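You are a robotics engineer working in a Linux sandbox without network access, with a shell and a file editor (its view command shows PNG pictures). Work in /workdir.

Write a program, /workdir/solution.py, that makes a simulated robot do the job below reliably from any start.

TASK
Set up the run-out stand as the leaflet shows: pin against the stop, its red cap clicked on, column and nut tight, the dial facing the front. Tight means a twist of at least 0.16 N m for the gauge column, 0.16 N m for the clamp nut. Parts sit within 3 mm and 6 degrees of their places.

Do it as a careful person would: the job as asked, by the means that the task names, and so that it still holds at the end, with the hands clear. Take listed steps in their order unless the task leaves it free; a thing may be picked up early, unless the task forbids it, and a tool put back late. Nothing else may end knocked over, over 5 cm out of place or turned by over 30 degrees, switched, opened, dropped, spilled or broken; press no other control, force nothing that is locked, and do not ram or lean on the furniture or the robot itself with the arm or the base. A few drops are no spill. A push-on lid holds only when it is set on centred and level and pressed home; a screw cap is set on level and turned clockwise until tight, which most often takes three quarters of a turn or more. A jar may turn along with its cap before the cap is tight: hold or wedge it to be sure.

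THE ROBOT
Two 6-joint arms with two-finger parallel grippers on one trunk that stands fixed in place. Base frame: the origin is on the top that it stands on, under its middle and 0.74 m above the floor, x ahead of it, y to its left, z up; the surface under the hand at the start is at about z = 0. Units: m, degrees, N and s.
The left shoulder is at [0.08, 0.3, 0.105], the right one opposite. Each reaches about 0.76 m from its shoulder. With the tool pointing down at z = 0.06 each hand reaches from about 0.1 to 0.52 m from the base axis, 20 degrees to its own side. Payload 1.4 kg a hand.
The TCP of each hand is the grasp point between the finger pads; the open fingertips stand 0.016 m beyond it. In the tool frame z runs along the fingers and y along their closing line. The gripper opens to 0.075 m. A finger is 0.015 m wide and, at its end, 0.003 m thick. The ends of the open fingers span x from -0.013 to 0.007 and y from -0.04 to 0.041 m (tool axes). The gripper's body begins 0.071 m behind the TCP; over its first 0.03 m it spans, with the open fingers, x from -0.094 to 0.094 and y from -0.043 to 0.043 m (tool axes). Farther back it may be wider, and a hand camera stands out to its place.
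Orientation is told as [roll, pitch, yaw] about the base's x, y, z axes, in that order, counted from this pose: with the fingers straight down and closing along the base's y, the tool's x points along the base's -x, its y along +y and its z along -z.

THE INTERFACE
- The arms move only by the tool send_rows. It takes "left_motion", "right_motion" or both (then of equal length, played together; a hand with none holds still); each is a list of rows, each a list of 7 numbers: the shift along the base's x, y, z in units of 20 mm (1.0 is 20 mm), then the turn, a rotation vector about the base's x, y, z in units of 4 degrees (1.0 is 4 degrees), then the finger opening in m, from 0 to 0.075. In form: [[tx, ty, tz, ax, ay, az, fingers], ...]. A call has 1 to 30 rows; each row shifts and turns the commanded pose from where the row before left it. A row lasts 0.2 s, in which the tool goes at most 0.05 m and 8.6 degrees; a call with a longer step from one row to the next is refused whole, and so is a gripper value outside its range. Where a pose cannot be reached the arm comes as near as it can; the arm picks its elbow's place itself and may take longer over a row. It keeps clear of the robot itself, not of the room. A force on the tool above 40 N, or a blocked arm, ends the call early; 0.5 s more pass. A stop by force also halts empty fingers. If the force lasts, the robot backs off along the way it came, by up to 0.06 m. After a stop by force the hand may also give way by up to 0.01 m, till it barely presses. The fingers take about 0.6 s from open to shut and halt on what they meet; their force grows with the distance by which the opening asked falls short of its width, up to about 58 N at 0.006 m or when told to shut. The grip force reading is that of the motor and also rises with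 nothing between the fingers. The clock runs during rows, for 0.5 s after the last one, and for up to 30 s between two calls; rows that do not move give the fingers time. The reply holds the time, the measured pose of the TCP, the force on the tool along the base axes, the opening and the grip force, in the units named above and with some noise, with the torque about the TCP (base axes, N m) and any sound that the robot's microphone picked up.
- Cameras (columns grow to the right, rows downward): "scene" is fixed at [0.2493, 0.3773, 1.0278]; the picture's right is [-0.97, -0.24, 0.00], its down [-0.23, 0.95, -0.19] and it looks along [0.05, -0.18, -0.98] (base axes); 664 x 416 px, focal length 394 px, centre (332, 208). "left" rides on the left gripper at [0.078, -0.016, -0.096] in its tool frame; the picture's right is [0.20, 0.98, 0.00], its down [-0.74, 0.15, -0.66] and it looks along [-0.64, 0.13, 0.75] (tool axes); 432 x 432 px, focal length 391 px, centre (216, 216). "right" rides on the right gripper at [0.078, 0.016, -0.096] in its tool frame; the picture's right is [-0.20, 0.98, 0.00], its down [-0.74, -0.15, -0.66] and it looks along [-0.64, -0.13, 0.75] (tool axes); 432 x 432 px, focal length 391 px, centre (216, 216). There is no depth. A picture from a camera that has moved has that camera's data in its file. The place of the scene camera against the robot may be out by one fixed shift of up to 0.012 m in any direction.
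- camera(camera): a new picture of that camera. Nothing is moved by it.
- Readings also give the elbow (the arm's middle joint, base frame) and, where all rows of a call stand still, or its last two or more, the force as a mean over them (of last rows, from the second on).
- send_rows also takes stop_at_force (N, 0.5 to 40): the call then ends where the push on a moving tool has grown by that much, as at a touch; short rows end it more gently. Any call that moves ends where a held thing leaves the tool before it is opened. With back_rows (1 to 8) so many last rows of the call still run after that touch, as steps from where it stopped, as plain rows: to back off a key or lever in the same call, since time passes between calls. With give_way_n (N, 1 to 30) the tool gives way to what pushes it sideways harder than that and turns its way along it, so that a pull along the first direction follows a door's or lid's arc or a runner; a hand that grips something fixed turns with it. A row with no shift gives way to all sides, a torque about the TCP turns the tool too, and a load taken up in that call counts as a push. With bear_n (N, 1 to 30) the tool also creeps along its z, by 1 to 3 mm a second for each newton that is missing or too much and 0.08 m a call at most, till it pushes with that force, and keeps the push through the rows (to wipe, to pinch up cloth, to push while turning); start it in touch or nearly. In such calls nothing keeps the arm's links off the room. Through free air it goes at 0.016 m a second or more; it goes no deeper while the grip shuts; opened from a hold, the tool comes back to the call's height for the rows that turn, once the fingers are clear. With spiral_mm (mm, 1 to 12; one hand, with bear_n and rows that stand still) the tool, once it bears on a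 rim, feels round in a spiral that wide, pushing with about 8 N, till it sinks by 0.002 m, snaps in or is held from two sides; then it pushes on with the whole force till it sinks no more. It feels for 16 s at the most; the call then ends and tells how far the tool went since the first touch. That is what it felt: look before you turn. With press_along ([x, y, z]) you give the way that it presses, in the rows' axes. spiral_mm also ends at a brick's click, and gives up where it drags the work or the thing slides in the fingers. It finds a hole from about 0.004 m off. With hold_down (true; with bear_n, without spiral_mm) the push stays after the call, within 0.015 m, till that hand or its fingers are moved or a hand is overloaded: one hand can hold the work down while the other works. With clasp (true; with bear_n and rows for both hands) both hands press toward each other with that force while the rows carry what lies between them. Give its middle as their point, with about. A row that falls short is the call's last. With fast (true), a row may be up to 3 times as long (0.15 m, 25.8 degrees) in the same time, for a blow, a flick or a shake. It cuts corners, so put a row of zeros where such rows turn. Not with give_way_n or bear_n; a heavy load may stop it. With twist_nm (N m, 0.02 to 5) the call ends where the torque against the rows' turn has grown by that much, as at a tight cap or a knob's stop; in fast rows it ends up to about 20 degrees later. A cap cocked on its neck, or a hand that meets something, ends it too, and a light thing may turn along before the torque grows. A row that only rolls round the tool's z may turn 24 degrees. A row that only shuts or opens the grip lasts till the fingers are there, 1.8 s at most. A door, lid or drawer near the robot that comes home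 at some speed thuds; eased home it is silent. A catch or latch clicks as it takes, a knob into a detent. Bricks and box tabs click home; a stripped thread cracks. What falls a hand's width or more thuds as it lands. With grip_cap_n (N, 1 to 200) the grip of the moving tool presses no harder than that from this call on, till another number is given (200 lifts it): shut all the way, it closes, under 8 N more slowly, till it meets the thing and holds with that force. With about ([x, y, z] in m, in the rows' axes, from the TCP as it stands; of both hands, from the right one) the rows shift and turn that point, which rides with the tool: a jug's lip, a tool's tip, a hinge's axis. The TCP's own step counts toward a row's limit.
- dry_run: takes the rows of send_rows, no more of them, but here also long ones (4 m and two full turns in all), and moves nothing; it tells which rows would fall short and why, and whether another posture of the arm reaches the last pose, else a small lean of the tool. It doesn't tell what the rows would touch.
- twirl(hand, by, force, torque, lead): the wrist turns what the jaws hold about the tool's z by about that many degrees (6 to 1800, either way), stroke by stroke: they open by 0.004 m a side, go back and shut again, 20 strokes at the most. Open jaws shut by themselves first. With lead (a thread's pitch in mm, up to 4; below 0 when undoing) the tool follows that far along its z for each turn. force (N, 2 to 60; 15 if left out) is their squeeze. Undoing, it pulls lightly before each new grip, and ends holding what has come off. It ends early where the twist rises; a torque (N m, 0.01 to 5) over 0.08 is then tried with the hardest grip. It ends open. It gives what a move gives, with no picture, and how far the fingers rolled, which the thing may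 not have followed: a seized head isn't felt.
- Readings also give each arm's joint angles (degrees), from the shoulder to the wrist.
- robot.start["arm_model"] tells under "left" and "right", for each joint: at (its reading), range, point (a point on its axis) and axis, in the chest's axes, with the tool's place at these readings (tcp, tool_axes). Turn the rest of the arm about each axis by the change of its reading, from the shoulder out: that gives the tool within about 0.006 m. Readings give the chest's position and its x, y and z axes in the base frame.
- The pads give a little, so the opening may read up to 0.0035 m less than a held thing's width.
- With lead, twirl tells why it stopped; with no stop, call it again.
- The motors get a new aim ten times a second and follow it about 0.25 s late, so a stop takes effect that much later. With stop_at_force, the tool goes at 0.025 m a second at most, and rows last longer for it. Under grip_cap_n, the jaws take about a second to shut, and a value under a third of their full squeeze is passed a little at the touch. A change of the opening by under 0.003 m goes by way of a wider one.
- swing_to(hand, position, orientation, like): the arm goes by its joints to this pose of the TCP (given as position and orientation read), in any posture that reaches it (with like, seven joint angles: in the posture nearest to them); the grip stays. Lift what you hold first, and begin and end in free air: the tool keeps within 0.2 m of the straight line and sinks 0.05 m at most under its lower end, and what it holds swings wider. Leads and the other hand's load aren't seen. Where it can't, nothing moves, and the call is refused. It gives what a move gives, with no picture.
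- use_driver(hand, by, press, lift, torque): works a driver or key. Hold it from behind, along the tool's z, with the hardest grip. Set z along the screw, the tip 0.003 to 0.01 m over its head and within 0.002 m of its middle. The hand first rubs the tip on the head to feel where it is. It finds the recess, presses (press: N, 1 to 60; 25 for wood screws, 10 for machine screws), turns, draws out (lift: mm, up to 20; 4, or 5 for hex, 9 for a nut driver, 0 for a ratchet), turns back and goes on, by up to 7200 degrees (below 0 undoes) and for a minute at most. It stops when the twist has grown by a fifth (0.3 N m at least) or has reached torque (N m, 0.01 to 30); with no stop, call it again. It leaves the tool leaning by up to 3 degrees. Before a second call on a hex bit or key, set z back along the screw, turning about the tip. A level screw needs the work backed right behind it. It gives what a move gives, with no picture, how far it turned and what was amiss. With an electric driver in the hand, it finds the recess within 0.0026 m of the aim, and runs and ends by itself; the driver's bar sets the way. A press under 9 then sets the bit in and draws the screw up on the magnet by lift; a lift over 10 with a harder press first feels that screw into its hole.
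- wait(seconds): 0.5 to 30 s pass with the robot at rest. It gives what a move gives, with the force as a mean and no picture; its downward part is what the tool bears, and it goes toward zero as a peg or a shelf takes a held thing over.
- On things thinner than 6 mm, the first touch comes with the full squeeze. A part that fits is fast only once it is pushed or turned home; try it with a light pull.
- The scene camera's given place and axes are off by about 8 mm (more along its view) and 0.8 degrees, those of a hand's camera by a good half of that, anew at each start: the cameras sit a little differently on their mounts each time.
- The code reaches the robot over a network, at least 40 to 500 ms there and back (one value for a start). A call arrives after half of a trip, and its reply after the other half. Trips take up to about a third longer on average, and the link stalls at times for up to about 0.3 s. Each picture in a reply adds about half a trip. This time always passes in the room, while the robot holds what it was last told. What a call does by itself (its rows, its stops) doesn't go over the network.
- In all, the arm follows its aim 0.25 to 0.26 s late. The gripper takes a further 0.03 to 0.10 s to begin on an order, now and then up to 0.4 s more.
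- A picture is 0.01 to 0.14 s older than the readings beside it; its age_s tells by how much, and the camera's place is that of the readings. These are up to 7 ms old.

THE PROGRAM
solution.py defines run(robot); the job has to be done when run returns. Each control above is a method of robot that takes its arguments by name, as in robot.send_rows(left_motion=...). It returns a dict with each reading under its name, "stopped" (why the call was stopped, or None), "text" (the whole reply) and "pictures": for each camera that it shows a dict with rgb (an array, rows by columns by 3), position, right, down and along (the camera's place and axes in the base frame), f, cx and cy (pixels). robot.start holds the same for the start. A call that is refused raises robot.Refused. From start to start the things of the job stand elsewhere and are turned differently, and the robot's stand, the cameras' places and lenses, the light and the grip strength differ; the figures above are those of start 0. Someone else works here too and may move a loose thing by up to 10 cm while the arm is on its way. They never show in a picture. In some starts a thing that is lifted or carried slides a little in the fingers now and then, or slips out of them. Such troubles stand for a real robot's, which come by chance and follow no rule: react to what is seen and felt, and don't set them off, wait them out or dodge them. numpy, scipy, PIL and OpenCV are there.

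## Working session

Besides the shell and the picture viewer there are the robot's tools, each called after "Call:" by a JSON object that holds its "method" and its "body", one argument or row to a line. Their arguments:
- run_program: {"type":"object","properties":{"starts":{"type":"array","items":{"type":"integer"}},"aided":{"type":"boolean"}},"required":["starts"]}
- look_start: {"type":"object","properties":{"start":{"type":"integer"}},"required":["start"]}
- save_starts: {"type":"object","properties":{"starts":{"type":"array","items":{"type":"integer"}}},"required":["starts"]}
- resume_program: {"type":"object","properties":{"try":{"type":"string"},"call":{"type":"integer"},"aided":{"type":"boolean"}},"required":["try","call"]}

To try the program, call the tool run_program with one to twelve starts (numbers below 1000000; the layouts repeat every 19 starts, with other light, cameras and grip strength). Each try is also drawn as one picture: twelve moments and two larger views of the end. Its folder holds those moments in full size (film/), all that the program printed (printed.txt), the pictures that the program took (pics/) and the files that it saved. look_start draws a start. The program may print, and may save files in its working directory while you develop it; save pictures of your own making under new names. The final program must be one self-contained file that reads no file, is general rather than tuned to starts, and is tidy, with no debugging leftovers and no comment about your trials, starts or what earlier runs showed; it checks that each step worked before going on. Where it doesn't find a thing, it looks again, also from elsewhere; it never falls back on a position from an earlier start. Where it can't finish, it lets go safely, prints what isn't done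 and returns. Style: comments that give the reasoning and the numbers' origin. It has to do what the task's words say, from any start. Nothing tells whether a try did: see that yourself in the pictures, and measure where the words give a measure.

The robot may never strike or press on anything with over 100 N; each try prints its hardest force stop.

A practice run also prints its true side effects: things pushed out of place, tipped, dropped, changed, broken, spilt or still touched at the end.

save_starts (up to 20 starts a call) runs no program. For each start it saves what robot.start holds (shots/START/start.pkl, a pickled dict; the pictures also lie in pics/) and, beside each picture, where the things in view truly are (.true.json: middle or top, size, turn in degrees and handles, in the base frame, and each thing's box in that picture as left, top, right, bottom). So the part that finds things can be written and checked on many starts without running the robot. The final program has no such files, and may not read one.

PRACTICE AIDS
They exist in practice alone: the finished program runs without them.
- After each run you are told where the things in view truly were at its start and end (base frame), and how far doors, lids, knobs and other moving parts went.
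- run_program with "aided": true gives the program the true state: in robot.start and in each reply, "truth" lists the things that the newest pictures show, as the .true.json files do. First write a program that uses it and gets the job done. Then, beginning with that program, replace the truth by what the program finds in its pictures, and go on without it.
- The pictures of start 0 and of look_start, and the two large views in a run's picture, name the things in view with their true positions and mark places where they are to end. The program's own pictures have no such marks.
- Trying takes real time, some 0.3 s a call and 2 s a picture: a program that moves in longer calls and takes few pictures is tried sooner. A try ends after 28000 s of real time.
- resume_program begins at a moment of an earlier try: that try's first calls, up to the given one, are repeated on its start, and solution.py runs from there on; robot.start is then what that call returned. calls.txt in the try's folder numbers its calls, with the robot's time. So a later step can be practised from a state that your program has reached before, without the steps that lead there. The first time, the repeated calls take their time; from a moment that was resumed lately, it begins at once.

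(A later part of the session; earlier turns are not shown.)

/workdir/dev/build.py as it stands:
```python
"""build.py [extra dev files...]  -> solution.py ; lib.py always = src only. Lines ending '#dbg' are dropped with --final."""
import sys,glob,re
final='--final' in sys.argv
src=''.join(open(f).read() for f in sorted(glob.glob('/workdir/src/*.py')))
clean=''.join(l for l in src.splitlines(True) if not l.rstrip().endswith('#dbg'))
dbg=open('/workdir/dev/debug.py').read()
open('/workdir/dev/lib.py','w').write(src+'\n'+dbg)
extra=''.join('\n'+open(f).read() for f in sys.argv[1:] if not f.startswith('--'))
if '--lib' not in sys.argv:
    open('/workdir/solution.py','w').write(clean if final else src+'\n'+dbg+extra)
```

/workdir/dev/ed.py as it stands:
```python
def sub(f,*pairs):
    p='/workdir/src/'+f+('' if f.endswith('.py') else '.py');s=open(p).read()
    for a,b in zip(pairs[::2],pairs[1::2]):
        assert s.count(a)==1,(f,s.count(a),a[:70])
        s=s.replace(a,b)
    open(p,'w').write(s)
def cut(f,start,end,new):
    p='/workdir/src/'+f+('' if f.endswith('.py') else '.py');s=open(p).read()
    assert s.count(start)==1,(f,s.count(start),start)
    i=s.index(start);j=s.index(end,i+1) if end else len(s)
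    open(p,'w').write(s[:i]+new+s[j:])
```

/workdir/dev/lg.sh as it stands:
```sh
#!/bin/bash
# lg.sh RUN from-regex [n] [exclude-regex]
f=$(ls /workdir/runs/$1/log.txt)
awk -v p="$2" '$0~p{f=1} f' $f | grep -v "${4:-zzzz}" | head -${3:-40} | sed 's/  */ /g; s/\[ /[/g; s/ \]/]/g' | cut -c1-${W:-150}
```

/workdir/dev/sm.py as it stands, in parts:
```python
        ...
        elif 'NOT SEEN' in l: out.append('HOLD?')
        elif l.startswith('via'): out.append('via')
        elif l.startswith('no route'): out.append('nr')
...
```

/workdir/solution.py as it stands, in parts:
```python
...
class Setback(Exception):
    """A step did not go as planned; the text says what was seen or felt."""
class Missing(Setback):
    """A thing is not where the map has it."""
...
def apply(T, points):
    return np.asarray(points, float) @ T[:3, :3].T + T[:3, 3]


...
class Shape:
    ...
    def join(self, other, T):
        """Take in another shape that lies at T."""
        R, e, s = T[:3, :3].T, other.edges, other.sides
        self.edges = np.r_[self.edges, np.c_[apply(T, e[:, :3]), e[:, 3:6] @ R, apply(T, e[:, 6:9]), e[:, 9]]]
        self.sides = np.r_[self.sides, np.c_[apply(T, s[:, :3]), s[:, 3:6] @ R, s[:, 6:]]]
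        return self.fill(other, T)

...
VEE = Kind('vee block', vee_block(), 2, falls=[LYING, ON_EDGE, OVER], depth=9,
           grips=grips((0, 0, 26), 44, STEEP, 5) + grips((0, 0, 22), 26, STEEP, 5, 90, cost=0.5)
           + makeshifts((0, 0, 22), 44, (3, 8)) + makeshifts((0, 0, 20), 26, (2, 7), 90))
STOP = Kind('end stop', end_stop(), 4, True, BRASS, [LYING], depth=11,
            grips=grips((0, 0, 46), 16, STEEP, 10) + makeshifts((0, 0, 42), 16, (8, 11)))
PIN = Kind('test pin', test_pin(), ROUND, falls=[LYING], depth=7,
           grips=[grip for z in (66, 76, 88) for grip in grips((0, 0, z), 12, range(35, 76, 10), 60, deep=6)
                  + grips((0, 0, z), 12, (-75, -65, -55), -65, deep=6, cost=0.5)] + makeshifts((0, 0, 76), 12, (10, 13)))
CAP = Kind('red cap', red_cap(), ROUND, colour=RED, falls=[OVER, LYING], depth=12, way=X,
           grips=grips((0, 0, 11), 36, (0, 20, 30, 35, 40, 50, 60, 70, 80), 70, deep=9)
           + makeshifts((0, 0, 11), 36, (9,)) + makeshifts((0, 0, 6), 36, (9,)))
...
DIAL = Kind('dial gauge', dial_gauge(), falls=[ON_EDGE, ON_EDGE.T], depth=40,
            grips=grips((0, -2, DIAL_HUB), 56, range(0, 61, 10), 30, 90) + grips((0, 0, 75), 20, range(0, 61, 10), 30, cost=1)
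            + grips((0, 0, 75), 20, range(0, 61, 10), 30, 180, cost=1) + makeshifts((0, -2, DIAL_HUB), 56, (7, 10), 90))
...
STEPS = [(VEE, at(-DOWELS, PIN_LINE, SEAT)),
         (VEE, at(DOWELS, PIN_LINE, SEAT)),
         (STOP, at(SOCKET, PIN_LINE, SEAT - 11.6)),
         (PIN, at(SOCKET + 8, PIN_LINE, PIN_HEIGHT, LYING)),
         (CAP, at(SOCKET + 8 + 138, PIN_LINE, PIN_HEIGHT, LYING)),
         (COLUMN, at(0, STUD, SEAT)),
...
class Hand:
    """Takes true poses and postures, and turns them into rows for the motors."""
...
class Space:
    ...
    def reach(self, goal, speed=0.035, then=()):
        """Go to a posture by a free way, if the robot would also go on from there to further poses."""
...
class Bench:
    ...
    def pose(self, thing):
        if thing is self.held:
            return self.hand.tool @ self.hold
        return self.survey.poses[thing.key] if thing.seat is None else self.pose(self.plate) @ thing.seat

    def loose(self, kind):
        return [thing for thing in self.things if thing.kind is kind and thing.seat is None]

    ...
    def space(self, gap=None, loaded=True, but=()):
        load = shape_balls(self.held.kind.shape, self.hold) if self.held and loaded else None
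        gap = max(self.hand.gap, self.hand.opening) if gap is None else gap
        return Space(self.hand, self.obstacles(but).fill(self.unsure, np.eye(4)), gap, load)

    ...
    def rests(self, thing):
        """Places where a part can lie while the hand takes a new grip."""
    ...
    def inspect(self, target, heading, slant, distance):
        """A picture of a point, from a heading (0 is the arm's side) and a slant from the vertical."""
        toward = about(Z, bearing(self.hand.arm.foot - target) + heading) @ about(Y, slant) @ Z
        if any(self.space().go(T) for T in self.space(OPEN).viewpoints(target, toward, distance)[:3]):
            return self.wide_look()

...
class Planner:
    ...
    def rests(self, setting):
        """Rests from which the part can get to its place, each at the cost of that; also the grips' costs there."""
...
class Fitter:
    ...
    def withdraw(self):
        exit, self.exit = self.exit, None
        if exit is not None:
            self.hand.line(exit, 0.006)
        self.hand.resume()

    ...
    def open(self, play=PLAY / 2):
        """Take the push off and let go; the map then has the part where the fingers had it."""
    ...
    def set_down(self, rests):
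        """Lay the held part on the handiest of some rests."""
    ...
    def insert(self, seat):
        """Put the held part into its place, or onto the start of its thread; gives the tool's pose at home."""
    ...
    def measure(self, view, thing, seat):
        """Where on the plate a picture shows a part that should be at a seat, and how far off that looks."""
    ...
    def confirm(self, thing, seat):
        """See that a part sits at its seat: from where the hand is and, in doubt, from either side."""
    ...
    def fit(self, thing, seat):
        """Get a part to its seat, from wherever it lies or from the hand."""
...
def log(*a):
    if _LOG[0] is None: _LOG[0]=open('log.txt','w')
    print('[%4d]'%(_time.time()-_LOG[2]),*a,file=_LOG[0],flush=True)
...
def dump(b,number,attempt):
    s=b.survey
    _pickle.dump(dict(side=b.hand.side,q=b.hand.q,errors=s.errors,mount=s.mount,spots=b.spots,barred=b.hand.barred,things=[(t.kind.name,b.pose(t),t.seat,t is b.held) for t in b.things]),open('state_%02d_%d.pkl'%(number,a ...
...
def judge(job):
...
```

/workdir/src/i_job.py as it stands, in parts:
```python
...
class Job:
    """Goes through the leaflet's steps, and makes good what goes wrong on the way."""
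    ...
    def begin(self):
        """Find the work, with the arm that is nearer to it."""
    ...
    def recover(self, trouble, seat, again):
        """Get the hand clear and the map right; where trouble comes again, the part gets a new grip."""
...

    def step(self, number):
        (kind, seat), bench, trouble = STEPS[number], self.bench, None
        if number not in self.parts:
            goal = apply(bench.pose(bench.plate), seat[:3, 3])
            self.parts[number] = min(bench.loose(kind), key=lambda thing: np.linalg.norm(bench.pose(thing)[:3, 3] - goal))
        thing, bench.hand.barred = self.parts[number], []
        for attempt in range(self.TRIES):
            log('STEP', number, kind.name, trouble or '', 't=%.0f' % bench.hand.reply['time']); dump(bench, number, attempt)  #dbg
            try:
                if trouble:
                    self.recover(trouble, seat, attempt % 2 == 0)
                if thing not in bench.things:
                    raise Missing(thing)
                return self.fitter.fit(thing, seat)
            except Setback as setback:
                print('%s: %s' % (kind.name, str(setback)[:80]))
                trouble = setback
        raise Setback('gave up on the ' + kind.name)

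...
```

```bash
cd /workdir && cat > tmp/e1.py <<'EOF'
import sys; sys.path.insert(0,'/workdir/dev')
from ed import *
s=open('/workdir/src/i_job.py').read()
a=s.index("    def step(self, number):")
new='''    def step(self, number, trouble=None):
        (kind, seat), bench = STEPS[number], self.bench
        if number not in self.parts:
            goal = apply(bench.pose(bench.plate), seat[:3, 3])
            self.parts[number] = min(bench.loose(kind), key=lambda thing: np.linalg.norm(bench.pose(thing)[:3, 3] - goal))
        thing, bench.hand.barred = self.parts[number], []
        for attempt in range(self.TRIES):
            log('STEP', number, kind.name, trouble or '', 't=%.0f' % bench.hand.reply['time']); dump(bench, number, attempt)  #dbg
            try:
                if trouble:
                    print('%s: %.80s' % (kind.name, trouble))
                    self.recover(trouble, seat, attempt % 2 == 0)
                if thing not in bench.things:
                    raise Missing(thing)
                self.fitter.fit(thing, seat)
                return attempt == 0
            except Setback as setback:
                trouble = setback
        raise Setback('gave up on the ' + kind.name)

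    def check(self):
        """Look the stand over from both sides, and fit anew what has left its place since its step."""
        bench, fitter = self.bench, self.fitter
        # What is screwed on, or has the column through it, cannot be knocked off.
        doubtful = {number: thing for number, thing in self.parts.items() if thing.kind in (VEE, STOP, PIN, CAP, DIAL)}
        for heading in -45, 45:
            view = doubtful and bench.inspect(apply(bench.pose(bench.plate), 0.07 * Z), heading, 50, 0.28)
            for number, thing in list(doubtful.items()) if view else ():
                if fitter.measure(view, thing, STEPS[number][1])[1] < 0.002:
                    del doubtful[number]
        log('doubtful', list(doubtful))  #dbg
        for number, thing in doubtful.items():
            try:
                fitter.confirm(thing, STEPS[number][1])
            except Setback as setback:
                self.step(number, setback)

    def work(self):
        self.begin()
        for number in range(len(STEPS)):
            if not self.step(number) or number == len(STEPS) - 1:     # a part that fell may have hit another
                self.check()

    def finish(self):
        """Put down what the hand still holds, and draw it clear."""
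        bench = self.bench
        for _ in range(4 if bench else 0):
            try:
                self.fitter.withdraw()
                if bench.held:
                    self.fitter.set_down(bench.rests(bench.held))
                if bench.space().reach(np.r_[bench.hand.q[0], Hand.DRAWN_IN]):
                    return
            except Dropped:
                bench.held = bench.hand.width = None
            except Setback as setback:
                print(setback)
                bench.scene_eye = None      # a thing that has been moved need not be found any more


def run(robot):
    job = Job(robot)
    try:
        job.work()
    except (Setback, robot.Refused) as setback:
        print(setback)
    finally:
        job.finish()
    undone = [kind.name for number, (kind, _) in enumerate(STEPS) if number not in job.parts or job.parts[number].seat is None]
    print('Not fitted: ' + ', '.join(undone) if undone else 'The stand is set up.')
    log('END', undone, judge(job))  #dbg
'''
open('/workdir/src/i_job.py','w').write(s[:a]+new)
EOF
python tmp/e1.py && grep -n "class Setback" -A22 src/*.py | head -50; sed -i "s/elif l.startswith('via'): out.append('via')/elif l.startswith('set down'): out.append('via')\n        elif l.startswith('shove'): out.append('SHOVE')/" dev/sm.py; python dev/build.py && wc -l solution.py
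```

```text
src/a_geometry.py:19:class Setback(Exception):
src/a_geometry.py-20-    """A step did not go as planned; the text says what was seen or felt."""
src/a_geometry.py-21-
src/a_geometry.py-22-
src/a_geometry.py-23-class Missing(Setback):
src/a_geometry.py-24-    """A thing is not where the map has it."""
src/a_geometry.py-25-
src/a_geometry.py-26-    def __init__(self, thing):
src/a_geometry.py-27-        super().__init__('the %s is not where it was' % thing.kind.name)
src/a_geometry.py-28-        self.thing = thing
src/a_geometry.py-29-
src/a_geometry.py-30-
src/a_geometry.py-31-class Cornered(Setback):
src/a_geometry.py-32-    """The fingers cannot get round a thing where it lies."""
src/a_geometry.py-33-
src/a_geometry.py-34-    def __init__(self, thing):
src/a_geometry.py-35-        super().__init__('no grip on the %s is within reach' % thing.kind.name)
src/a_geometry.py-36-        self.cornered = thing
src/a_geometry.py-37-
src/a_geometry.py-38-
src/a_geometry.py-39-class Dropped(Setback):
src/a_geometry.py-40-    """The fingers have lost what they held."""
src/a_geometry.py-41-
2457 solution.py
```

Call:
{"method": "run_program", "body": {
  "starts": [0,2,3,6,7,8,10,11],
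  "aided": true
}}

```text
start 0: the program ran to its end; ended at 2187 s after 1119 calls; force stops 0; side effects: none; picture: runs/022_start0/film.png
truly, at the start (base frame, m): stand base middle [0.325, 0.173, 0.016], turned -108.0 degrees; vee block middle [0.261, 0.344, 0.02], turned -147.0 degrees; vee block middle [0.321, 0.44, 0.02], turned -16.0 degrees; end stop middle [0.414, 0.373, 0.031], turned -122.0 degrees; stepped test pin middle [0.549, 0.313, 0.083], turned -104.0 degrees; guide rod middle [0.562, 0.365, 0.065], turned -104.0 degrees; height sleeve middle [0.261, -0.055, 0.025], turned -171.0 degrees; gauge arm middle [0.106, 0.077, 0.008], turned 132.0 degrees; dial gauge middle [0.578, 0.433, 0.061], turned -92.0 degrees; turning cap middle [0.144, 0.002, 0.009], turned -136.0 degrees; gauge column middle [0.226, 0.0, 0.045], turned -128.0 degrees; clamp nut middle [0.182, 0.055, 0.01], turned -149.0 degrees; gauge holder middle [0.564, 0.373, 0.023], turned -104.0 degrees; marker pen middle [0.262, -0.346, 0.009], turned -165.0 degrees; leaflet middle [0.607, 0.029, 0.133], turned -135.0 degrees
truly, at the end (base frame, m): stand base middle [0.325, 0.173, 0.016], turned -108.0 degrees; vee block middle [0.307, 0.227, 0.043], turned 72.0 degrees; vee block middle [0.279, 0.141, 0.043], turned -108.0 degrees; end stop middle [0.319, 0.265, 0.042], turned -18.0 degrees; stepped test pin middle [0.294, 0.186, 0.059], turned 162.0 degrees; guide rod middle [0.562, 0.365, 0.065], turned -104.0 degrees; height sleeve middle [0.261, -0.055, 0.025], turned -171.0 degrees; gauge arm middle [0.106, 0.077, 0.008], turned 132.0 degrees; dial gauge middle [0.578, 0.433, 0.061], turned -92.0 degrees; turning cap middle [0.335, 0.094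, 0.032], turned -106.0 degrees; gauge column middle [0.226, 0.0, 0.045], turned -128.0 degrees; clamp nut middle [0.182, 0.055, 0.01], turned -149.0 degrees; marker pen middle [0.262, -0.346, 0.009], turned -165.0 degrees; worn wheel middle [-0.12, -0.474, 0.007], turned -135.0 degrees
vee block: the part has slipped out of the fingers
vee block: no grip on the vee block is within reach
vee block: the vee block is not where it was
end stop: the part has slipped out of the fingers
end stop: the part has slipped out of the fingers
test pin: the part has slipped out of the fingers
red cap: the red cap is not where it was
red cap: the red cap is not where it was
red cap: the red cap is not where it was
red cap: the red cap is not where it was
red cap: the red cap is not where it was
red cap: the red cap is not to be found
red cap: the red cap is not where it was
red cap: the red cap is not to be found
red cap: the red cap is not where it was
gave up on the red cap
Not fitted: red cap, gauge column, height sleeve, guide rod, gauge arm, clamp nut, dial gauge

start 2: the program ran to its end; ended at 1371 s after 912 calls; force stops 1, the hardest at 40 N; side effects: none; picture: runs/022_start2/film.png
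truly, at the start (base frame, m): stand base middle [0.321, 0.173, 0.016], turned -112.0 degrees; vee block middle [0.295, 0.39, 0.02], turned -127.0 degrees; vee block middle [0.341, 0.502, 0.02], turned -85.0 degrees; end stop middle [0.427, 0.51, 0.031], turned -93.0 degrees; stepped test pin middle [0.563, 0.254, 0.083], turned -125.0 degrees; guide rod middle [0.594, 0.298, 0.065], turned -125.0 degrees; height sleeve middle [0.114, 0.053, 0.025], turned -108.0 degrees; gauge arm middle [0.128, 0.182, 0.008], turned 127.0 degrees; dial gauge middle [0.634, 0.355, 0.061], turned -113.0 degrees; turning cap middle [0.053, 0.107, 0.009], turned -169.0 degrees; clamp nut middle [0.159, 0.108, 0.01], turned -159.0 degrees; marker pen middle [0.262, -0.346, 0.009], turned -165.0 degrees; gauge holder middle [0.599, 0.304, 0.023], turned -125.0 degrees; leaflet middle [0.583, 0.024, 0.133], turned -141.0 degrees
truly, at the end (base frame, m): stand base middle [0.321, 0.173, 0.016], turned -112.0 degrees; vee block middle [0.306, 0.228, 0.043], turned -112.0 degrees; vee block middle [0.273, 0.144, 0.043], turned 68.0 degrees; end stop middle [0.321, 0.264, 0.042], turned -22.0 degrees; stepped test pin middle [0.29, 0.187, 0.059], turned 158.0 degrees; guide rod middle [0.328, 0.17, 0.058], turned -143.0 degrees; height sleeve middle [0.362, 0.157, 0.065], turned -54.0 degrees; gauge arm middle [0.326, 0.171, 0.097], turned -113.0 degrees; dial gauge middle [0.289, 0.187, 0.12], turned -111.0 degrees; turning cap middle [0.263, 0.121, 0.059], turned 158.0 degrees; gauge column middle [0.361, 0.157, 0.068], turned -134.0 degrees; clamp nut middle [0.361, 0.157, 0.116], turned 138.0 degrees; marker pen middle [0.262, -0.346, 0.009], turned -165.0 degrees; worn wheel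 middle [-0.12, -0.474, 0.007], turned -135.0 degrees
vee block: the part has slipped out of the fingers
gauge arm: the arm did not get through: left hand out of reach, approached as far as the ar
dial gauge: the dial gauge does not sit right
The stand is set up.

start 3: the program ran to its end; ended at 2222 s after 1236 calls; force stops 0; side effects: none; picture: runs/022_start3/film.png
truly, at the start (base frame, m): stand base middle [0.289, 0.195, 0.016], turned -125.0 degrees; vee block middle [0.429, 0.274, 0.02], turned -160.0 degrees; vee block middle [0.425, 0.417, 0.02], turned -39.0 degrees; end stop middle [0.43, 0.537, 0.031], turned -159.0 degrees; stepped test pin middle [0.467, 0.15, 0.083], turned -124.0 degrees; guide rod middle [0.497, 0.195, 0.065], turned -124.0 degrees; height sleeve middle [0.339, -0.036, 0.025], turned -122.0 degrees; gauge arm middle [0.074, 0.136, 0.008], turned 105.0 degrees; dial gauge middle [0.536, 0.253, 0.061], turned -112.0 degrees; turning cap middle [0.217, -0.037, 0.009], turned -152.0 degrees; gauge column middle [0.381, 0.006, 0.045], turned -119.0 degrees; clamp nut middle [0.222, 0.041, 0.01], turned -145.0 degrees; marker pen middle [0.262, -0.346, 0.009], turned -165.0 degrees; gauge holder middle [0.502, 0.201, 0.023], turned -124.0 degrees; leaflet middle [0.562, -0.004, 0.133], turned -133.0 degrees
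truly, at the end (base frame, m): stand base middle [0.289, 0.195, 0.016], turned -125.0 degrees; vee block middle [0.287, 0.251, 0.043], turned -125.0 degrees; vee block middle [0.238, 0.181, 0.046], turned 55.0 degrees; end stop middle [0.335, 0.313, 0.022], turned 143.0 degrees; stepped test pin middle [0.276, 0.235, 0.061], turned -21.0 degrees; guide rod middle [0.497, 0.195, 0.065], turned -124.0 degrees; height sleeve middle [0.339, -0.036, 0.025], turned -122.0 degrees; gauge arm middle [0.074, 0.136, 0.008], turned 105.0 degrees; dial gauge middle [0.536, 0.253, 0.061], turned -112.0 degrees; turning cap middle [0.385, 0.375, 0.009], turned -44.0 degrees; gauge column middle [0.381, 0.006, 0.045], turned -119.0 degrees; clamp nut middle [0.222, 0.041, 0.01], turned -145.0 degrees; marker pen middle [0.262, -0.346, 0.009], turned -165.0 degrees; gauge holder middle [0.502, 0.201, 0.023], turned -124.0 degrees; worn wheel middle [-0.12, -0.474, 0.007], turned -135.0 degrees
test pin: the test pin has turned in the fingers
test pin: the arm cannot bring the test pin to its place
red cap: the red cap is not where it was
red cap: the red cap is not where it was
red cap: the base plate is not where it was
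red cap: the base plate is not where it was
red cap: the base plate is not to be found
red cap: the base plate is not where it was
red cap: the base plate is not to be found
red cap: the base plate is not where it was
red cap: the base plate is not to be found
gave up on the red cap
Not fitted: red cap, gauge column, height sleeve, guide rod, gauge arm, clamp nut, dial gauge

start 6: the program ran to its end; ended at 1792 s after 1162 calls; force stops 0; side effects: none; picture: runs/022_start6/film.png
truly, at the start (base frame, m): stand base middle [0.318, 0.183, 0.016], turned -135.0 degrees; vee block middle [0.358, 0.395, 0.02], turned -108.0 degrees; vee block middle [0.441, 0.372, 0.02], turned -24.0 degrees; stepped test pin middle [0.486, 0.24, 0.083], turned -144.0 degrees; guide rod middle [0.53, 0.272, 0.065], turned -144.0 degrees; height sleeve middle [0.238, -0.017, 0.025], turned -151.0 degrees; gauge arm middle [0.059, 0.104, 0.008], turned 109.0 degrees; dial gauge middle [0.587, 0.313, 0.061], turned -132.0 degrees; turning cap middle [0.121, 0.0, 0.009], turned -148.0 degrees; gauge column middle [0.316, 0.017, 0.045], turned -161.0 degrees; clamp nut middle [0.137, 0.19, 0.01], turned -135.0 degrees; marker pen middle [0.262, -0.346, 0.009], turned -165.0 degrees; gauge holder middle [0.536, 0.276, 0.023], turned -144.0 degrees; leaflet middle [0.545, 0.007, 0.133], turned -126.0 degrees
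truly, at the end (base frame, m): stand base middle [0.318, 0.183, 0.016], turned -135.0 degrees; vee block middle [0.325, 0.239, 0.043], turned -135.0 degrees; vee block middle [0.262, 0.175, 0.043], turned 45.0 degrees; end stop middle [0.353, 0.267, 0.042], turned -135.0 degrees; stepped test pin middle [0.295, 0.208, 0.059], turned 135.0 degrees; guide rod middle [0.323, 0.177, 0.058], turned 175.0 degrees; height sleeve middle [0.349, 0.152, 0.065], turned -117.0 degrees; gauge arm middle [0.322, 0.179, 0.097], turned -134.0 degrees; dial gauge middle [0.293, 0.207, 0.12], turned -135.0 degrees; turning cap middle [0.244, 0.157, 0.059], turned 135.0 degrees; gauge column middle [0.349, 0.152, 0.068], turned -41.0 degrees; clamp nut middle [0.349, 0.152, 0.116], turned 170.0 degrees; marker pen middle [0.262, -0.346, 0.009], turned -165.0 degrees; gauge holder middle [0.536, 0.277, 0.023], turned -144.0 degrees; leaflet middle [0.545, 0.007, 0.133], turned -126.0 degrees
guide rod: the guide rod does not go into its place
dial gauge: the dial gauge does not sit right
dial gauge: the base plate is not where it was
The stand is set up.

start 7: the program ran to its end; ended at 1958 s after 1114 calls; force stops 0; side effects: none; picture: runs/022_start7/film.png
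truly, at the start (base frame, m): stand base middle [0.355, 0.121, 0.016], turned -148.0 degrees; vee block middle [0.224, 0.319, 0.02], turned -102.0 degrees; vee block middle [0.372, 0.367, 0.02], turned -53.0 degrees; end stop middle [0.509, 0.429, 0.031], turned -153.0 degrees; stepped test pin middle [0.471, 0.259, 0.083], turned -157.0 degrees; guide rod middle [0.521, 0.28, 0.065], turned -157.0 degrees; height sleeve middle [0.309, -0.127, 0.025], turned -173.0 degrees; gauge arm middle [0.059, 0.143, 0.008], turned 163.0 degrees; dial gauge middle [0.585, 0.307, 0.061], turned -145.0 degrees; turning cap middle [0.131, -0.074, 0.009], turned -110.0 degrees; gauge column middle [0.28, -0.075, 0.045], turned -155.0 degrees; clamp nut middle [0.212, 0.025, 0.01], turned -174.0 degrees; marker pen middle [0.262, -0.417, 0.009], turned -165.0 degrees; leaflet middle [0.545, -0.013, 0.133], turned -132.0 degrees; gauge holder middle [0.528, 0.283, 0.023], turned -157.0 degrees
truly, at the end (base frame, m): stand base middle [0.355, 0.121, 0.016], turned -148.0 degrees; vee block middle [0.298, 0.126, 0.043], turned -149.0 degrees; vee block middle [0.375, 0.174, 0.043], turned 32.0 degrees; end stop middle [0.408, 0.195, 0.042], turned 122.0 degrees; stepped test pin middle [0.337, 0.15, 0.059], turned 122.0 degrees; guide rod middle [0.361, 0.116, 0.058], turned 153.0 degrees; height sleeve middle [0.378, 0.084, 0.065], turned -113.0 degrees; gauge arm middle [0.363, 0.119, 0.097], turned -157.0 degrees; dial gauge middle [0.153, 0.263, 0.01], turned -66.0 degrees; turning cap middle [0.276, 0.112, 0.06], turned 122.0 degrees; gauge column middle [0.378, 0.084, 0.068], turned -77.0 degrees; clamp nut middle [0.378, 0.084, 0.116], turned 179.0 degrees; marker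 pen middle [0.262, -0.417, 0.009], turned -165.0 degrees; worn wheel middle [-0.12, -0.544, 0.007], turned -135.0 degrees
gauge arm: no grip on the gauge arm is within reach
gauge arm: no grip on the gauge arm is within reach
gauge arm: the arm did not get through: stopped in row 6 (left hand): the force on the tool
gauge arm: the arm did not get through: left hand out of reach, approached as far as the ar
gauge arm: no grip on the gauge arm is within reach
gauge arm: no grip on the gauge arm is within reach
gauge arm: the arm cannot get at the gauge arm
gauge arm: no grip on the gauge arm is within reach
gauge arm: the gauge arm is not where it was
dial gauge: the dial gauge has turned in the fingers
dial gauge: the dial gauge is not where it was
dial gauge: no grip on the dial gauge is within reach
dial gauge: no grip on the dial gauge is within reach
dial gauge: the arm cannot get at the dial gauge
dial gauge: no grip on the dial gauge is within reach
dial gauge: the arm cannot get at the dial gauge
dial gauge: no grip on the dial gauge is within reach
dial gauge: the arm cannot get at the dial gauge
gave up on the dial gauge
Not fitted: dial gauge

start 8: the program ran to its end; ended at 1656 s after 1158 calls; force stops 0; side effects: none; picture: runs/022_start8/film.png
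truly, at the start (base frame, m): stand base middle [0.286, 0.224, 0.016], turned -164.0 degrees; vee block middle [0.346, 0.391, 0.02], turned -127.0 degrees; vee block middle [0.412, 0.459, 0.02], turned -57.0 degrees; end stop middle [0.51, 0.487, 0.031], turned -158.0 degrees; stepped test pin middle [0.483, 0.314, 0.083], turned -164.0 degrees; guide rod middle [0.535, 0.33, 0.065], turned -164.0 degrees; height sleeve middle [0.141, -0.058, 0.025], turned -101.0 degrees; gauge arm middle [0.075, 0.106, 0.008], turned 146.0 degrees; dial gauge middle [0.602, 0.349, 0.061], turned -152.0 degrees; turning cap middle [0.225, 0.009, 0.009], turned -154.0 degrees; gauge column middle [0.336, 0.059, 0.045], turned -111.0 degrees; clamp nut middle [0.178, 0.071, 0.01], turned -134.0 degrees; marker pen middle [0.262, -0.346, 0.009], turned -165.0 degrees; leaflet middle [0.55, 0.029, 0.133], turned -124.0 degrees
truly, at the end (base frame, m): stand base middle [0.286, 0.224, 0.016], turned -164.0 degrees; vee block middle [0.32, 0.269, 0.043], turned -164.0 degrees; vee block middle [0.234, 0.244, 0.043], turned 16.0 degrees; end stop middle [0.358, 0.28, 0.042], turned -164.0 degrees; stepped test pin middle [0.279, 0.257, 0.059], turned 106.0 degrees; guide rod middle [0.288, 0.216, 0.058], turned -166.0 degrees; height sleeve middle [0.298, 0.181, 0.065], turned -61.0 degrees; gauge arm middle [0.286, 0.217, 0.097], turned -161.0 degrees; dial gauge middle [0.273, 0.255, 0.12], turned -163.0 degrees; turning cap middle [0.21, 0.237, 0.059], turned 106.0 degrees; gauge column middle [0.298, 0.181, 0.068], turned 51.0 degrees; clamp nut middle [0.298, 0.181, 0.116], turned -159.0 degrees; marker pen middle [0.262, -0.346, 0.009], turned -165.0 degrees; gauge holder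 middle [0.542, 0.332, 0.023], turned -164.0 degrees; leaflet middle [0.55, 0.029, 0.133], turned -124.0 degrees
red cap: the arm cannot bring the red cap to its place
red cap: the arm cannot bring the red cap to its place
dial gauge: the dial gauge does not sit right
dial gauge: the dial gauge does not sit right
dial gauge: the dial gauge does not sit right
The stand is set up.

start 10: the program ran to its end; ended at 1381 s after 976 calls; force stops 0; side effects: none; picture: runs/022_start10/film.png
truly, at the start (base frame, m): stand base middle [0.393, -0.176, 0.016], turned -67.0 degrees; vee block middle [0.178, -0.145, 0.02], turned -2.0 degrees; vee block middle [0.112, -0.169, 0.02], turned 55.0 degrees; end stop middle [0.145, 0.042, 0.031], turned -72.0 degrees; stepped test pin middle [0.298, -0.022, 0.083], turned -59.0 degrees; guide rod middle [0.27, 0.025, 0.065], turned -59.0 degrees; height sleeve middle [0.648, -0.25, 0.025], turned -26.0 degrees; gauge arm middle [0.371, -0.408, 0.008], turned -168.0 degrees; dial gauge middle [0.234, 0.085, 0.061], turned -47.0 degrees; turning cap middle [0.512, -0.423, 0.009], turned -17.0 degrees; gauge column middle [0.556, -0.277, 0.045], turned -29.0 degrees; clamp nut middle [0.454, -0.365, 0.01], turned -67.0 degrees; gauge holder middle [0.266, 0.032, 0.023], turned -59.0 degrees; leaflet middle [0.584, 0.016, 0.133], turned -42.0 degrees; insulating tape middle [0.057, 0.594, 0.01], turned -45.0 degrees
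truly, at the end (base frame, m): stand base middle [0.393, -0.176, 0.016], turned -67.0 degrees; vee block middle [0.344, -0.148, 0.043], turned 113.0 degrees; vee block middle [0.379, -0.231, 0.043], turned 113.0 degrees; end stop middle [0.328, -0.112, 0.042], turned -157.0 degrees; stepped test pin middle [0.361, -0.188, 0.059], turned -157.0 degrees; guide rod middle [0.401, -0.173, 0.058], turned -100.0 degrees; height sleeve middle [0.434, -0.159, 0.065], turned 0.0 degrees; gauge arm middle [0.399, -0.174, 0.097], turned -67.0 degrees; dial gauge middle [0.361, -0.189, 0.12], turned -68.0 degrees; turning cap middle [0.389, -0.254, 0.059], turned -157.0 degrees; gauge column middle [0.433, -0.159, 0.068], turned 55.0 degrees; clamp nut middle [0.433, -0.159, 0.116], turned -97.0 degrees; gauge holder middle [0.266, 0.032, 0.023], turned -59.0 degrees
vee block: the vee block is not where it was
The stand is set up.

start 11: the program ran to its end; ended at 779 s after 548 calls; force stops 0; side effects: none; picture: runs/022_start11/film.png
truly, at the start (base frame, m): stand base middle [0.302, 0.205, 0.016], turned -110.0 degrees; vee block middle [0.314, 0.42, 0.02], turned -139.0 degrees; vee block middle [0.418, 0.432, 0.02], turned -23.0 degrees; end stop middle [0.475, 0.488, 0.031], turned -103.0 degrees; stepped test pin middle [0.476, 0.343, 0.083], turned -145.0 degrees; guide rod middle [0.52, 0.374, 0.065], turned -145.0 degrees; height sleeve middle [0.122, -0.049, 0.025], turned -128.0 degrees; gauge arm middle [0.081, 0.135, 0.008], turned 167.0 degrees; dial gauge middle [0.577, 0.414, 0.061], turned -133.0 degrees; turning cap middle [0.114, 0.038, 0.009], turned -119.0 degrees; gauge column middle [0.246, -0.015, 0.045], turned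 -120.0 degrees; clamp nut middle [0.19, 0.062, 0.01], turned -116.0 degrees; leaflet middle [0.496, -0.014, 0.133], turned -147.0 degrees; gauge holder middle [0.526, 0.379, 0.023], turned -145.0 degrees
truly, at the end (base frame, m): stand base middle [0.302, 0.205, 0.016], turned -110.0 degrees; vee block middle [0.285, 0.259, 0.043], turned -110.0 degrees; vee block middle [0.254, 0.175, 0.043], turned -110.0 degrees; end stop middle [0.299, 0.297, 0.042], turned -20.0 degrees; stepped test pin middle [0.271, 0.22, 0.059], turned 160.0 degrees; guide rod middle [0.309, 0.202, 0.058], turned -169.0 degrees; height sleeve middle [0.343, 0.19, 0.065], turned -59.0 degrees; gauge arm middle [0.081, 0.135, 0.008], turned 167.0 degrees; dial gauge middle [0.577, 0.414, 0.061], turned -133.0 degrees; turning cap middle [0.246, 0.153, 0.059], turned 160.0 degrees; gauge column middle [0.343, 0.19, 0.068], turned -5.0 degrees; marker pen middle [0.262, -0.346, 0.009], turned -165.0 degrees; worn wheel middle [-0.12, -0.474, 0.007], turned -135.0 degrees; gauge holder middle [0.526, 0.379, 0.023], turned -145.0 degrees; leaflet middle [0.496, -0.014, 0.133], turned -147.0 degrees
gauge arm: no grip on the gauge arm is within reach
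gauge arm: no grip on the gauge arm is within reach
gauge arm: the arm cannot get at the gauge arm
gauge arm: no grip on the gauge arm is within reach
gauge arm: the arm cannot get at the gauge arm
gauge arm: no grip on the gauge arm is within reach
gauge arm: the arm cannot get at the gauge arm
gauge arm: no grip on the gauge arm is within reach
gauge arm: the arm cannot get at the gauge arm
gave up on the gauge arm
Not fitted: gauge arm, clamp nut, dial gauge
```

```bash
cd /workdir && python dev/sm.py 022 | cut -c1-420
```

```text
022_start0 | block@221 STOP(stopped in row 20 (l) 
   !the part has slipped out of the fingers  
   !no grip on the vee block is within reach  SHOVE 
   !the vee block is not where it was  via via i-2.3 s1.2/.88 s0.2/.80 doubtful [] | block@485 i-0.5 s0.9/.88 | stop@528 STOP(stopped in row 10 (l) 
   !the part has slipped out of the fingers  STOP(stopped in row 21 (l) 
   !the part has slipped out of the fingers  via SLID i-2.5 s1.8/.88 s0.1/.86 s0.2/.85 s0.6/.96 doubtful [] | pin@672 STOP(stopped in row 20 (l) 
   !the part has slipped out of the fingers  SLID SLID i-0.8 s0.3/.91 s0.2/.86 s0.2/.85 s0.6/.95 s0.4/.81 doubtful [] | cap@795 via 
   !the red cap is not where it was  
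   !the red cap is not where it was  
   !the red cap is not where it was  nr 
   !the red cap is not where it was  nr 
   !the red cap is not where it was  nr 
   !the red cap is not to be found  
   !the red cap is not where it was  nr 
   !the red cap is not to be found  
   !the red cap is not where it was  nr END ['red cap', 'gauge column', 'height sleeve', 'guide rod', 'gauge arm', 'clamp nut', 'dial gauge'] t=2187 vee 0.9, vee 0.7, stop 0.8, pin 0.5
022_start2 | block@202 i-0.2 s0.5/.78 | block@246 STOP(stopped in row 12 (l) 
   !the part has slipped out of the fingers  i0.5 s0.7/.77 s0.2/.82 s0.2/.85 doubtful [] | stop@351 i-1.0 s1.0/.84 | pin@397 SLID i0.6 s3.3/.62 s0.3/.89 | cap@454 SLID i-5.6S s0.6/.86 | column@516 i1.8 s1.0/.73 | sleeve@734 SLID i62.5 i-2.3 s0.6/.89 | rod@824 i6.1 i-2.4 s0.5/.88 | arm@901 STOP(left hand out of rea) 
   !the arm did not get through: left hand out of reach, approached as far  nr nr i12.3 i-1.6 s3.3/.83 s0.3/.87 s0.5/.86 s0.2/.92 s1.2/.73 s0.9/.88 doubtful [] | nut@984 i6.0 s0.6/.83 | dial@1216 s2.9/.83 s2.5/.83 i-1.8 s3.2/.85 s2.4/.83 s3.0/.81 
   !the dial gauge does not sit right  s1.8/.79 s1.6/.82 i-1.1 s1.9/.88 s0.2/.85 s0.5/.87 s0.6/.94 s2.2/.75 s1.0/.89 s0.8/.82 s0.4/.89 doubtful [] END [] t=1370 vee 1.1, vee 0.5, stop 1.1, pin 1.0, cap 1.2, column 1.8, sleeve 1.0, rod 0.9, arm 1.2/-1/2, nut 1.4, dial 1.6/1/0
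022_start3 nr | block@438 i-0.5 s0.6/.76 | block@479 i1.0 s0.3/.75 | stop@522 SLID SLID i-0.8 s0.8/.81 | pin@564 SLID 
   !the test pin has turned in the fingers  
   !the arm cannot bring the test pin to its place  via SLID i16.0 SLID i1.9 s2.3/.78 s1.5/.75 s0.4/.76 s0.2/.80 s2.5/.89 s1.1/.56 s0.9/.85 doubtful [] | cap@735 SLID i-1.0 i-9.2 i-8.4 i-12.6 s5.5/.25 s6.5/.30 s3.5/.30 
   !the red cap is not where it was  via i-12.7 s6.8/.21 s4.8/.24 s3.7/.27 
   !the red cap is not where it was  via 
   !the base plate is not where it was  nr 
   !the base plate is not where it was  nr 
   !the base plate is not to be found  
   !the base plate is not where it was  nr 
   !the base plate is not to be found  
   !the base plate is not where it was  nr 
   !the base plate is not to be found  via END ['red cap', 'gauge column', 'height sleeve', 'guide rod', 'gauge arm', 'clamp nut', 'dial gauge'] t=2221 vee 0.6, vee 5.5, pin 23.1
022_start6 | block@224 i-1.1 s1.2/.84 | block@276 i-0.6 s0.6/.85 | stop@322 SLID i-1.5 s1.1/.87 | pin@367 SLID i-0.6 s2.3/.60 s0.8/.77 | cap@434 SLID i-4.0S s0.3/.85 | column@491 i4.3 s0.8/.85 | sleeve@706 SLID i-1.9 s0.8/.90 | rod@773 i13.9 SLID i7.0 i7.0 SLID i3.0 
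   !the guide rod does not go into its place  i3.6 i-1.0 s0.3/.83 s1.5/.71 s0.6/.76 s0.6/.87 s0.4/.85 s0.9/.90 doubtful [] | arm@1084 i-1.3 s2.6/.83 | nut@1144 i5.8 s1.0/.80 | dial@1402 s7.7/.64 s4.7/.44 s2.2/.44 i35.6 s6.8/.73 s3.8/.51 PSH s3.4/.81 s1.9/.77 i-2.2 s4.4/.63 s2.7/.84 s3.6/.73 
   !the dial gauge does not sit right  SLID s1.4/.72 s2.9/.78 i-1.3 
   !the base plate is not where it was  s7.0/.54 s5.3/.45 s5.7/.81 s6.0/.48 s6.2/.65 i-0.6 s0.6/.82 s1.4/.71 s0.8/.76 s1.1/.87 s2.2/.79 s1.4/.88 s0.7/.81 s0.7/.86 doubtful [] END [] t=1792 vee 1.3, vee 0.6, stop 1.6, pin 1.0, cap 1.7, column 1.3, sleeve 0.9, rod 1.0, arm 1.0/1/2, nut 0.7, dial 1.2/0/1
022_start7 nr nr | block@314 i0.0 s0.5/.80 | block@369 i-0.4 s0.4/.86 | stop@417 SLID i-1.4 s0.8/.84 | pin@472 SLID i-0.3 s0.1/.88 | cap@547 SLID i-6.3S s2.5/.86 s2.0/.82 s1.7/.83 | column@620 i3.9 s0.8/.80 | sleeve@865 SLID i-1.4 s1.0/.90 | rod@942 i-2.2 s0.4/.86 | arm@997 
   !no grip on the gauge arm is within reach  
   !no grip on the gauge arm is within reach  nr SHOVE STOP(stopped in row 6 (le) 
   !the arm did not get through: stopped in row 6 (left hand): the force o  STOP(left hand out of rea) 
   !the arm did not get through: left hand out of reach, approached as far  
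   !no grip on the gauge arm is within reach  
   !no grip on the gauge arm is within reach  nr nr nr nr nr 
   !the arm cannot get at the gauge arm  
   !no grip on the gauge arm is within reach  nr nr nr SHOVE 
   !the gauge arm is not where it was  i-0.9 s1.3/.76 s0.6/.92 s0.5/.86 s1.5/.84 s1.2/.87 s1.6/.83 doubtful [] | nut@1144 i5.8 s1.0/.79 | dial@1424 s1.8/.65 SLID s1.7/.72 s1.3/.60 s1.2/.59 i33.9 s3.0/.61 s2.0/.63 s1.2/.62 s1.5/.61 s1.3/.69 i24.3 s5.4/.66 s7.3/.49 s7.0/.46 s4.3/.47 i-2.9 SLID 
   !the dial gauge has turned in the fingers  s5.1/.57 SLID i-2.7 s4.9/.23 s7.3/.38 s4.7/.29 
   !the dial gauge is not where it was  nr nr 
   !no grip on the dial gauge is within reach  
   !no grip on the dial gauge is within reach  
   !the arm cannot get at the dial gauge  
   !no grip on the dial gauge is within reach  
   !the arm cannot get at the dial gauge  
   !no grip on the dial gauge is within reach  
   !the arm cannot get at the dial gauge  END ['dial gauge'] t=1956 vee 0.9, vee 1.2, stop 1.6, pin 2.2, cap 2.9, column 1.4, sleeve 1.1, rod 2.7, arm 5.8/-9/2, nut 1.0
022_start8 | block@218 i-1.2 s0.5/.82 | block@259 i-0.1 s0.3/.80 | stop@300 SLID i-1.3 s1.3/.85 | pin@339 i-0.5 s0.7/.86 | cap@392 SLID via nr 
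   !the arm cannot bring the red cap to its place  
   !the arm cannot bring the red cap to its place  via nr i-4.9S s0.4/.71 s0.8/.75 s0.9/.80 s1.0/.89 s0.4/.87 s0.7/.82 doubtful [] | column@531 SLID i4.9 s0.3/.81 | sleeve@730 SLID i-2.4 s0.6/.89 | rod@787 SLID i-0.9 s0.5/.88 | arm@829 i-2.1 s1.9/.83 | nut@872 i4.2 s1.5/.81 | dial@1094 s0.7/.86 s2.8/.85 s2.8/.83 s2.6/.81 s2.9/.83 i6.6 s2.6/.84 s2.9/.82 s2.9/.80 i-0.2 s5.3/.46 s5.7/.57 s3.8/.57 
   !the dial gauge does not sit right  SLID s5.5/.86 s3.0/.83 s3.0/.84 i4.4 s4.4/.83 s3.1/.83 s5.0/.79 i3.9 s4.6/.81 s3.0/.84 s3.0/.85 i4.8 s3.0/.84 s3.0/.83 i-1.1 s0.9/.62 s0.5/.77 s0.9/.81 s0.9/.88 s0.8/.89 s0.2/.86 s8.1/.79 s2.8/.66 doubtful [10] s3.2/.67 s8.3/.76 s4.8/.62 
   !the dial gauge does not sit right  SLID s2.7/.52 s7.1/.77 SLID s7.8/.84 s2.2/.81 s3.5/.72 i34.4 s4.3/.74 i-3.6 s3.3/.58 s8.9/.70 s6.3/.59 
   !the dial gauge does not sit right  SLID s1.2/.62 s6.4/.72 s6.5/.77 s7.0/.76 s6.5/.77 i-2.0 s1.4/.58 END [] t=1655 vee 0.6, vee 0.7, stop 0.8, pin 0.2, cap 0.4, column 1.2, sleeve 0.7, rod 0.4, arm 2.0/3/2, nut 0.4, dial 4.0/1/1
022_start10 nr | block@265 i7.0 i-0.2 s0.7/.84 | block@319 
   !the vee block is not where it was  nr SLID i-1.3 s0.8/.81 s0.1/.84 s0.1/.81 doubtful [] | stop@463 SLID SLID i0.3 s0.5/.83 | pin@505 SLID i-2.2 s0.4/.80 | cap@558 via i-6.9S s0.3/.84 | column@650 i3.3 s0.8/.79 | sleeve@846 SLID i44.9 STOP(stopped in row 3 (ri) i-1.2 s0.4/.85 | rod@942 i-2.0 s0.3/.83 | arm@983 i13.0 i-2.4 s1.7/.81 | nut@1061 SLID i5.2 s0.9/.84 | dial@1300 SLID s1.9/.79 s1.7/.82 i1.3 s0.5/.82 s0.2/
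022_start11 | block@200 i-1.1 s0.6/.82 | block@240 i-1.1 s0.6/.82 | stop@290 SLID i-1.2 s1.2/.89 | pin@327 SLID SLID i1.4 s1.6/.71 | cap@384 SLID via i-5.4S s0.7/.80 | column@481 i1.8 s0.9/.74 | sleeve@664 SLID i-2.3 s0.7/.90 | rod@731 i-1.1 s0.9/.78 | arm@774 
   !no grip on the gauge arm is within reach  
   !no grip on the gauge arm is within reach  
   !the arm cannot get at the gauge arm  
   !no grip on the gauge arm is within reach  
   !the arm cannot get at the gauge arm  
   !no grip on the gauge arm is within reach  
   !the arm cannot get at the gauge arm  
   !no grip on the gauge arm is within reach  
   !the arm cannot get at the gauge arm  END ['gauge arm', 'clamp nut', 'dial gauge'] t=779 vee 1.0, vee 1.5, stop 0.9, pin 1.5, cap 1.7, column 1.4, sleeve 1.1, rod 1.0
```

```bash
cd /workdir && W=200 dev/lg.sh 022_start3 'STEP 3' 75 'slide|KEYS'
```

```text
[1030] STEP 3 test pin t=564
[1031] plan test pin direct 2.2
[1036] pick test pin [-5.8 0. 77.6] [180. 75. 180.] [-47. 19. 95. 44. -73. -66.]
[1038] sight holder score 0.59 len 49 [0.4 0.78 0.11 -0.37 -0.19 -0.03] 67
[1038] sight test pin score 0.55 len 126 [0.64 -1.43 0.94 -0.36 -0.09 -0.87] 68
[1043] gripped 0.0108 55.6 [-0.59 0.85 -0.77 0.11 0.18 -0.06]
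[1047] hold score 0.69 len 73 [-0.05 0.41 -0.35 -0.18 1.06 0.19] tilt 2.0 z 131.6 [(1, 131)] 69
[1059] hold score 0.72 len 72 [0.04 0.03 -0.29 -0.08 1.2 0.28] tilt 89.0 z 79.8 [(88, 80)] 70
[1060] plate score 0.74 len 207 [0.02 1.22 0.86 0.54 0.27 -0.01] 71
[1060] miss [0.01 -2.92 -7.24 0.45 -0.97 -0.02] aside 0.0
[1065] hold score 0.78 len 54 [16.21 0.1 14.76 0.16 -177.13 0.07] SLID tilt 88.3 z 71.3 [(89, 71)] 72
[1065] plate score 0.76 len 204 [-0.91 0.57 0.49 0.3 0.21 0.25] 73
[1065] miss [78.04 113.76 1.87 145.9 -102.26 0.77] aside 0.0
[1065] STEP 3 test pin the test pin has turned in the fingers t=603
[1067] STEP 3 test pin the arm cannot bring the test pin to its place t=603
[1081] set down [357.2 479.8 47.2] [-180. 73.1 30.] True cost 26
[1081] hold score 0.67 len 54 [-0.21 0.27 -0.76 -0.02 -2.45 -0.3] tilt 109.7 z 38.6 [(70, 42)] 74
[1083] slide level 1.6 short 2.4 [0.8 0.7 0.] [-0.4 0.3 -0.] [-0.9 -0.1 -0.2]
[1084] slide level -0.4 short -1.0 [-0. 0.2 0.] [-0.2 0.1 -0.] [0.8 -0.2 -0.2]
[1084] slide level -2.4 short -1.6 [0.2 0.1 0.] [-0.2 0.1 -0.] [1.5 0.4 4.2]
[1088] plan test pin direct 5.8
[1089] pick test pin [12. 0. 74.] [0. -90. 0.] [31. 13. 90. 76. 0. 2.]
[1090] sight test pin score 0.78 len 103 [2.29 1.06 -2.74 0.27 -0.23 0.01] 75
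[1095] gripped 0.0111 54.8 [0.75 -0.02 0.41 0.05 -0.11 0.02]
[1097] hold score 0.57 len 58 [-0. 0.03 0.05 -0.02 -0.29 -0.05] tilt 90.6 z 21.4 [(90, 19)] 76
[1103] hold score 0.78 len 56 [-0. 0.03 -0.09 -0.02 -0.45 0.07] tilt 89.7 z 79.7 [(91, 78)] 77
[1103] plate score 0.73 len 203 [1.3 0.21 -0.2 0.18 -0. -0.08] 78
[1103] miss [-1.04 -1.86 -9.25 -0.11 -0.15 0.19] aside 0.0
[1108] hold score 0.80 len 58 [0.28 -0.02 0.17 0.01 -7.53 0.14] SLID tilt 97.2 z 69.2 [(83, 68)] 79
[1109] plate score 0.70 len 211 [1.67 0.03 -0.04 0.38 -0.12 -0.21] 80
[1109] miss [-0.42 -0.16 -8.71 -6.42 4.17 -0.06] aside 0.0
[1114] hold score 0.80 len 60 [-0.25 -0.06 -0.63 0.08 -5.24 -0.28] tilt 95.1 z 70.6 [(83, 68)] 81
[1114] plate score 0.70 len 218 [0.76 -1.12 -0.05 0.23 -0.18 0.07] 82
[1114] miss [-0.49 0.62 -7.41 -4.6 3.23 0.13] aside 0.0
[1122] hold score 0.66 len 60 [-0.24 -0.47 0.58 0.32 0.45 -0.22] tilt 83.6 z 69.7 [(82, 67)] 83
[1122] plate score 0.74 len 209 [0.54 -1.24 0.08 0.24 -0.32 0.31] 84
[1122] miss [-0.01 2.28 8.45 4.83 -3.09 0.18] aside 0.0
[1131] hold score 0.63 len 60 [-0.07 -0.47 0.67 0.28 1.56 0.07] tilt 88.0 z 71.5 [(80, 70)] 85
[1131] plate score 0.73 len 219 [-0.67 -1.04 -0.01 0.1 0.21 0.05] 86
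[1131] miss [1.46 1.34 1.68 1.83 -0.74 -0.46] aside 0.0
[1139] slide level 8.9 short 9.3 [-0.1 -1.1 0.] [0.4 -0. -0.1] [-0.9 -0.6 2.2]
[1140] slide level 6.9 short 8.0 [0.1 -0.3 -0.] [0.3 -0.1 -0.2] [0.8 0. 5.6]
[1141] slide level 4.9 short 7.8 [-0.2 -1.3 0.] [0.4 -0. 0.] [2.1 0.5 14.]
[1142] slide push 5 short 7.9 [-0.3 -1.5 0.] [0.4 -0. 0.] [1. 0.8 10.]
[1143] slide push 10 short 7.6 [-0.3 -1.2 0.] [0.4 -0.2 0.] [0.4 0.8 13.4]
[1144] slide push 15 short 7.2 [-0.9 -1.9 0.] [0.6 -0.1 -0.] [2.7 2.2 17.]
[1145] hold score 0.77 len 61 [-0.28 -0.02 -0.48 0.05 -4.33 -0.31] tilt 95.3 z 68.7 [(83, 67)] 87
[1145] insert test pin 0 short 16.0 False
[1149] hold score 0.67 len 63 [-0.2 -0.07 -0.26 0.07 -3.61 -0.22] tilt 96.4 z 73.6 [(81, 71)] 88
[1149] plate score 0.75 len 176 [1.3 -1.24 -0.22 0.24 0.06 -0.27] 89
[1149] miss [-3.17 -5.52 -11.79 -5.69 3.42 -0.43] aside 0.0
[1156] hold score 0.84 len 63 [0.76 -0. 0.05 0.02 -11.21 -0.1] SLID tilt 97.5 z 69.7 [(83, 68)] 90
[1156] plate score 0.70 len 213 [2.28 -1.21 -0.23 0.06 -0.29 -0.2] 91
[1156] miss [-0.51 -0.54 -9.75 -6.55 4.76 0.05] aside 0.0
[1163] hold score 0.81 len 59 [-0.26 0.02 -0.33 0.19 -4.81 -0.56] tilt 94.1 z 70.7 [(82, 67)] 92
[1163] plate score 0.69 len 184 [0.87 -1.53 0.05 0.03 -0.24 0.16] 93
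[1163] miss [-0.13 -0.11 -5.97 -3.67 2.83 -0.17] aside 0.0
[1167] hold score 0.68 len 65 [-0.55 -0.47 0.12 0.29 -1.02 0.04] tilt 85.8 z 70.4 [(82, 67)] 94
[1167] plate score 0.71 len 217 [0.91 -1.39 0.01 0.06 -0.27 0.25] 95
[1167] miss [-1.09 1.31 5.08 3.19 -1.8 0.43] aside 0.0
[1175] hold score 0.66 len 63 [-1.03 -0.64 -0.27 0.2 -4.75 0.63] tilt 92.9 z 71.3 [(81, 69)] 96
[1175] plate score 0.74 len 192 [0.11 -1.54 -0.08 -0.03 -0.13 0.21] 97
[1175] miss [-0.34 0.1 -4.94 -2.63 1.99 0.09] aside 0.0
[1182] slide level 8.9 short 9.7 [-0.1 0.2 -0.] [0. 0.3 0.] [-0.7 -1.6 0.7]
[1183] slide level 6.9 short 8.0 [0.1 -0.4 0.] [0.1 0.1 0.1] [0.5 0.8 2.3]
[1184] slide level 4.9 short 5.4 [-0.1 -0.2 0.] [0.2 0.1 -0.1] [1.2 0.4 1.8]
[1185] slide level 2.9 short 3.4 [-0.3 0.3 0.] [0.2 0.3 -0.2] [2.5 1.5 4.7]
[1186] slide level 0.9 short 2.9 [-0.2 -0.8 0.] [0.5 0.2 -0.1] [2. 1.7 5.6]
[1187] slide push 5 short 3.1 [-0. -0.5 0.] [0.5 0.2 -0.1] [-1.6 -0.6 2.]
[1189] slide push 10 short 2.8 [-0.3 0.3 0.] [0.3 0.2 -0.1] [1.3 -0.8 2.5]
[1190] slide push 15 short 2.1 [-0.1 -0.6 0.] [0.3 0. 0.1] [0.5 -0.8 6.3]
[1191] hold score 0.77 len 64 [-0.32 0.01 -0.27 0.06 -4.32 -0.19] tilt 89.0 z 62.4 [(89, 60)] 98
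[1191] insert test pin 1 short 1.9 False
[1192] slide level 1.0 short 2.0 [0.3 -0.2 0.4] [0.2 -0.1 -0.2] [-1.6 -0.4 -0.1]
[1193] slide level -1.0 short 0.4 [0.5 -0.4 0.4] [0.2 -0.2 -0.] [-1.3 -0.2 -1.]
```

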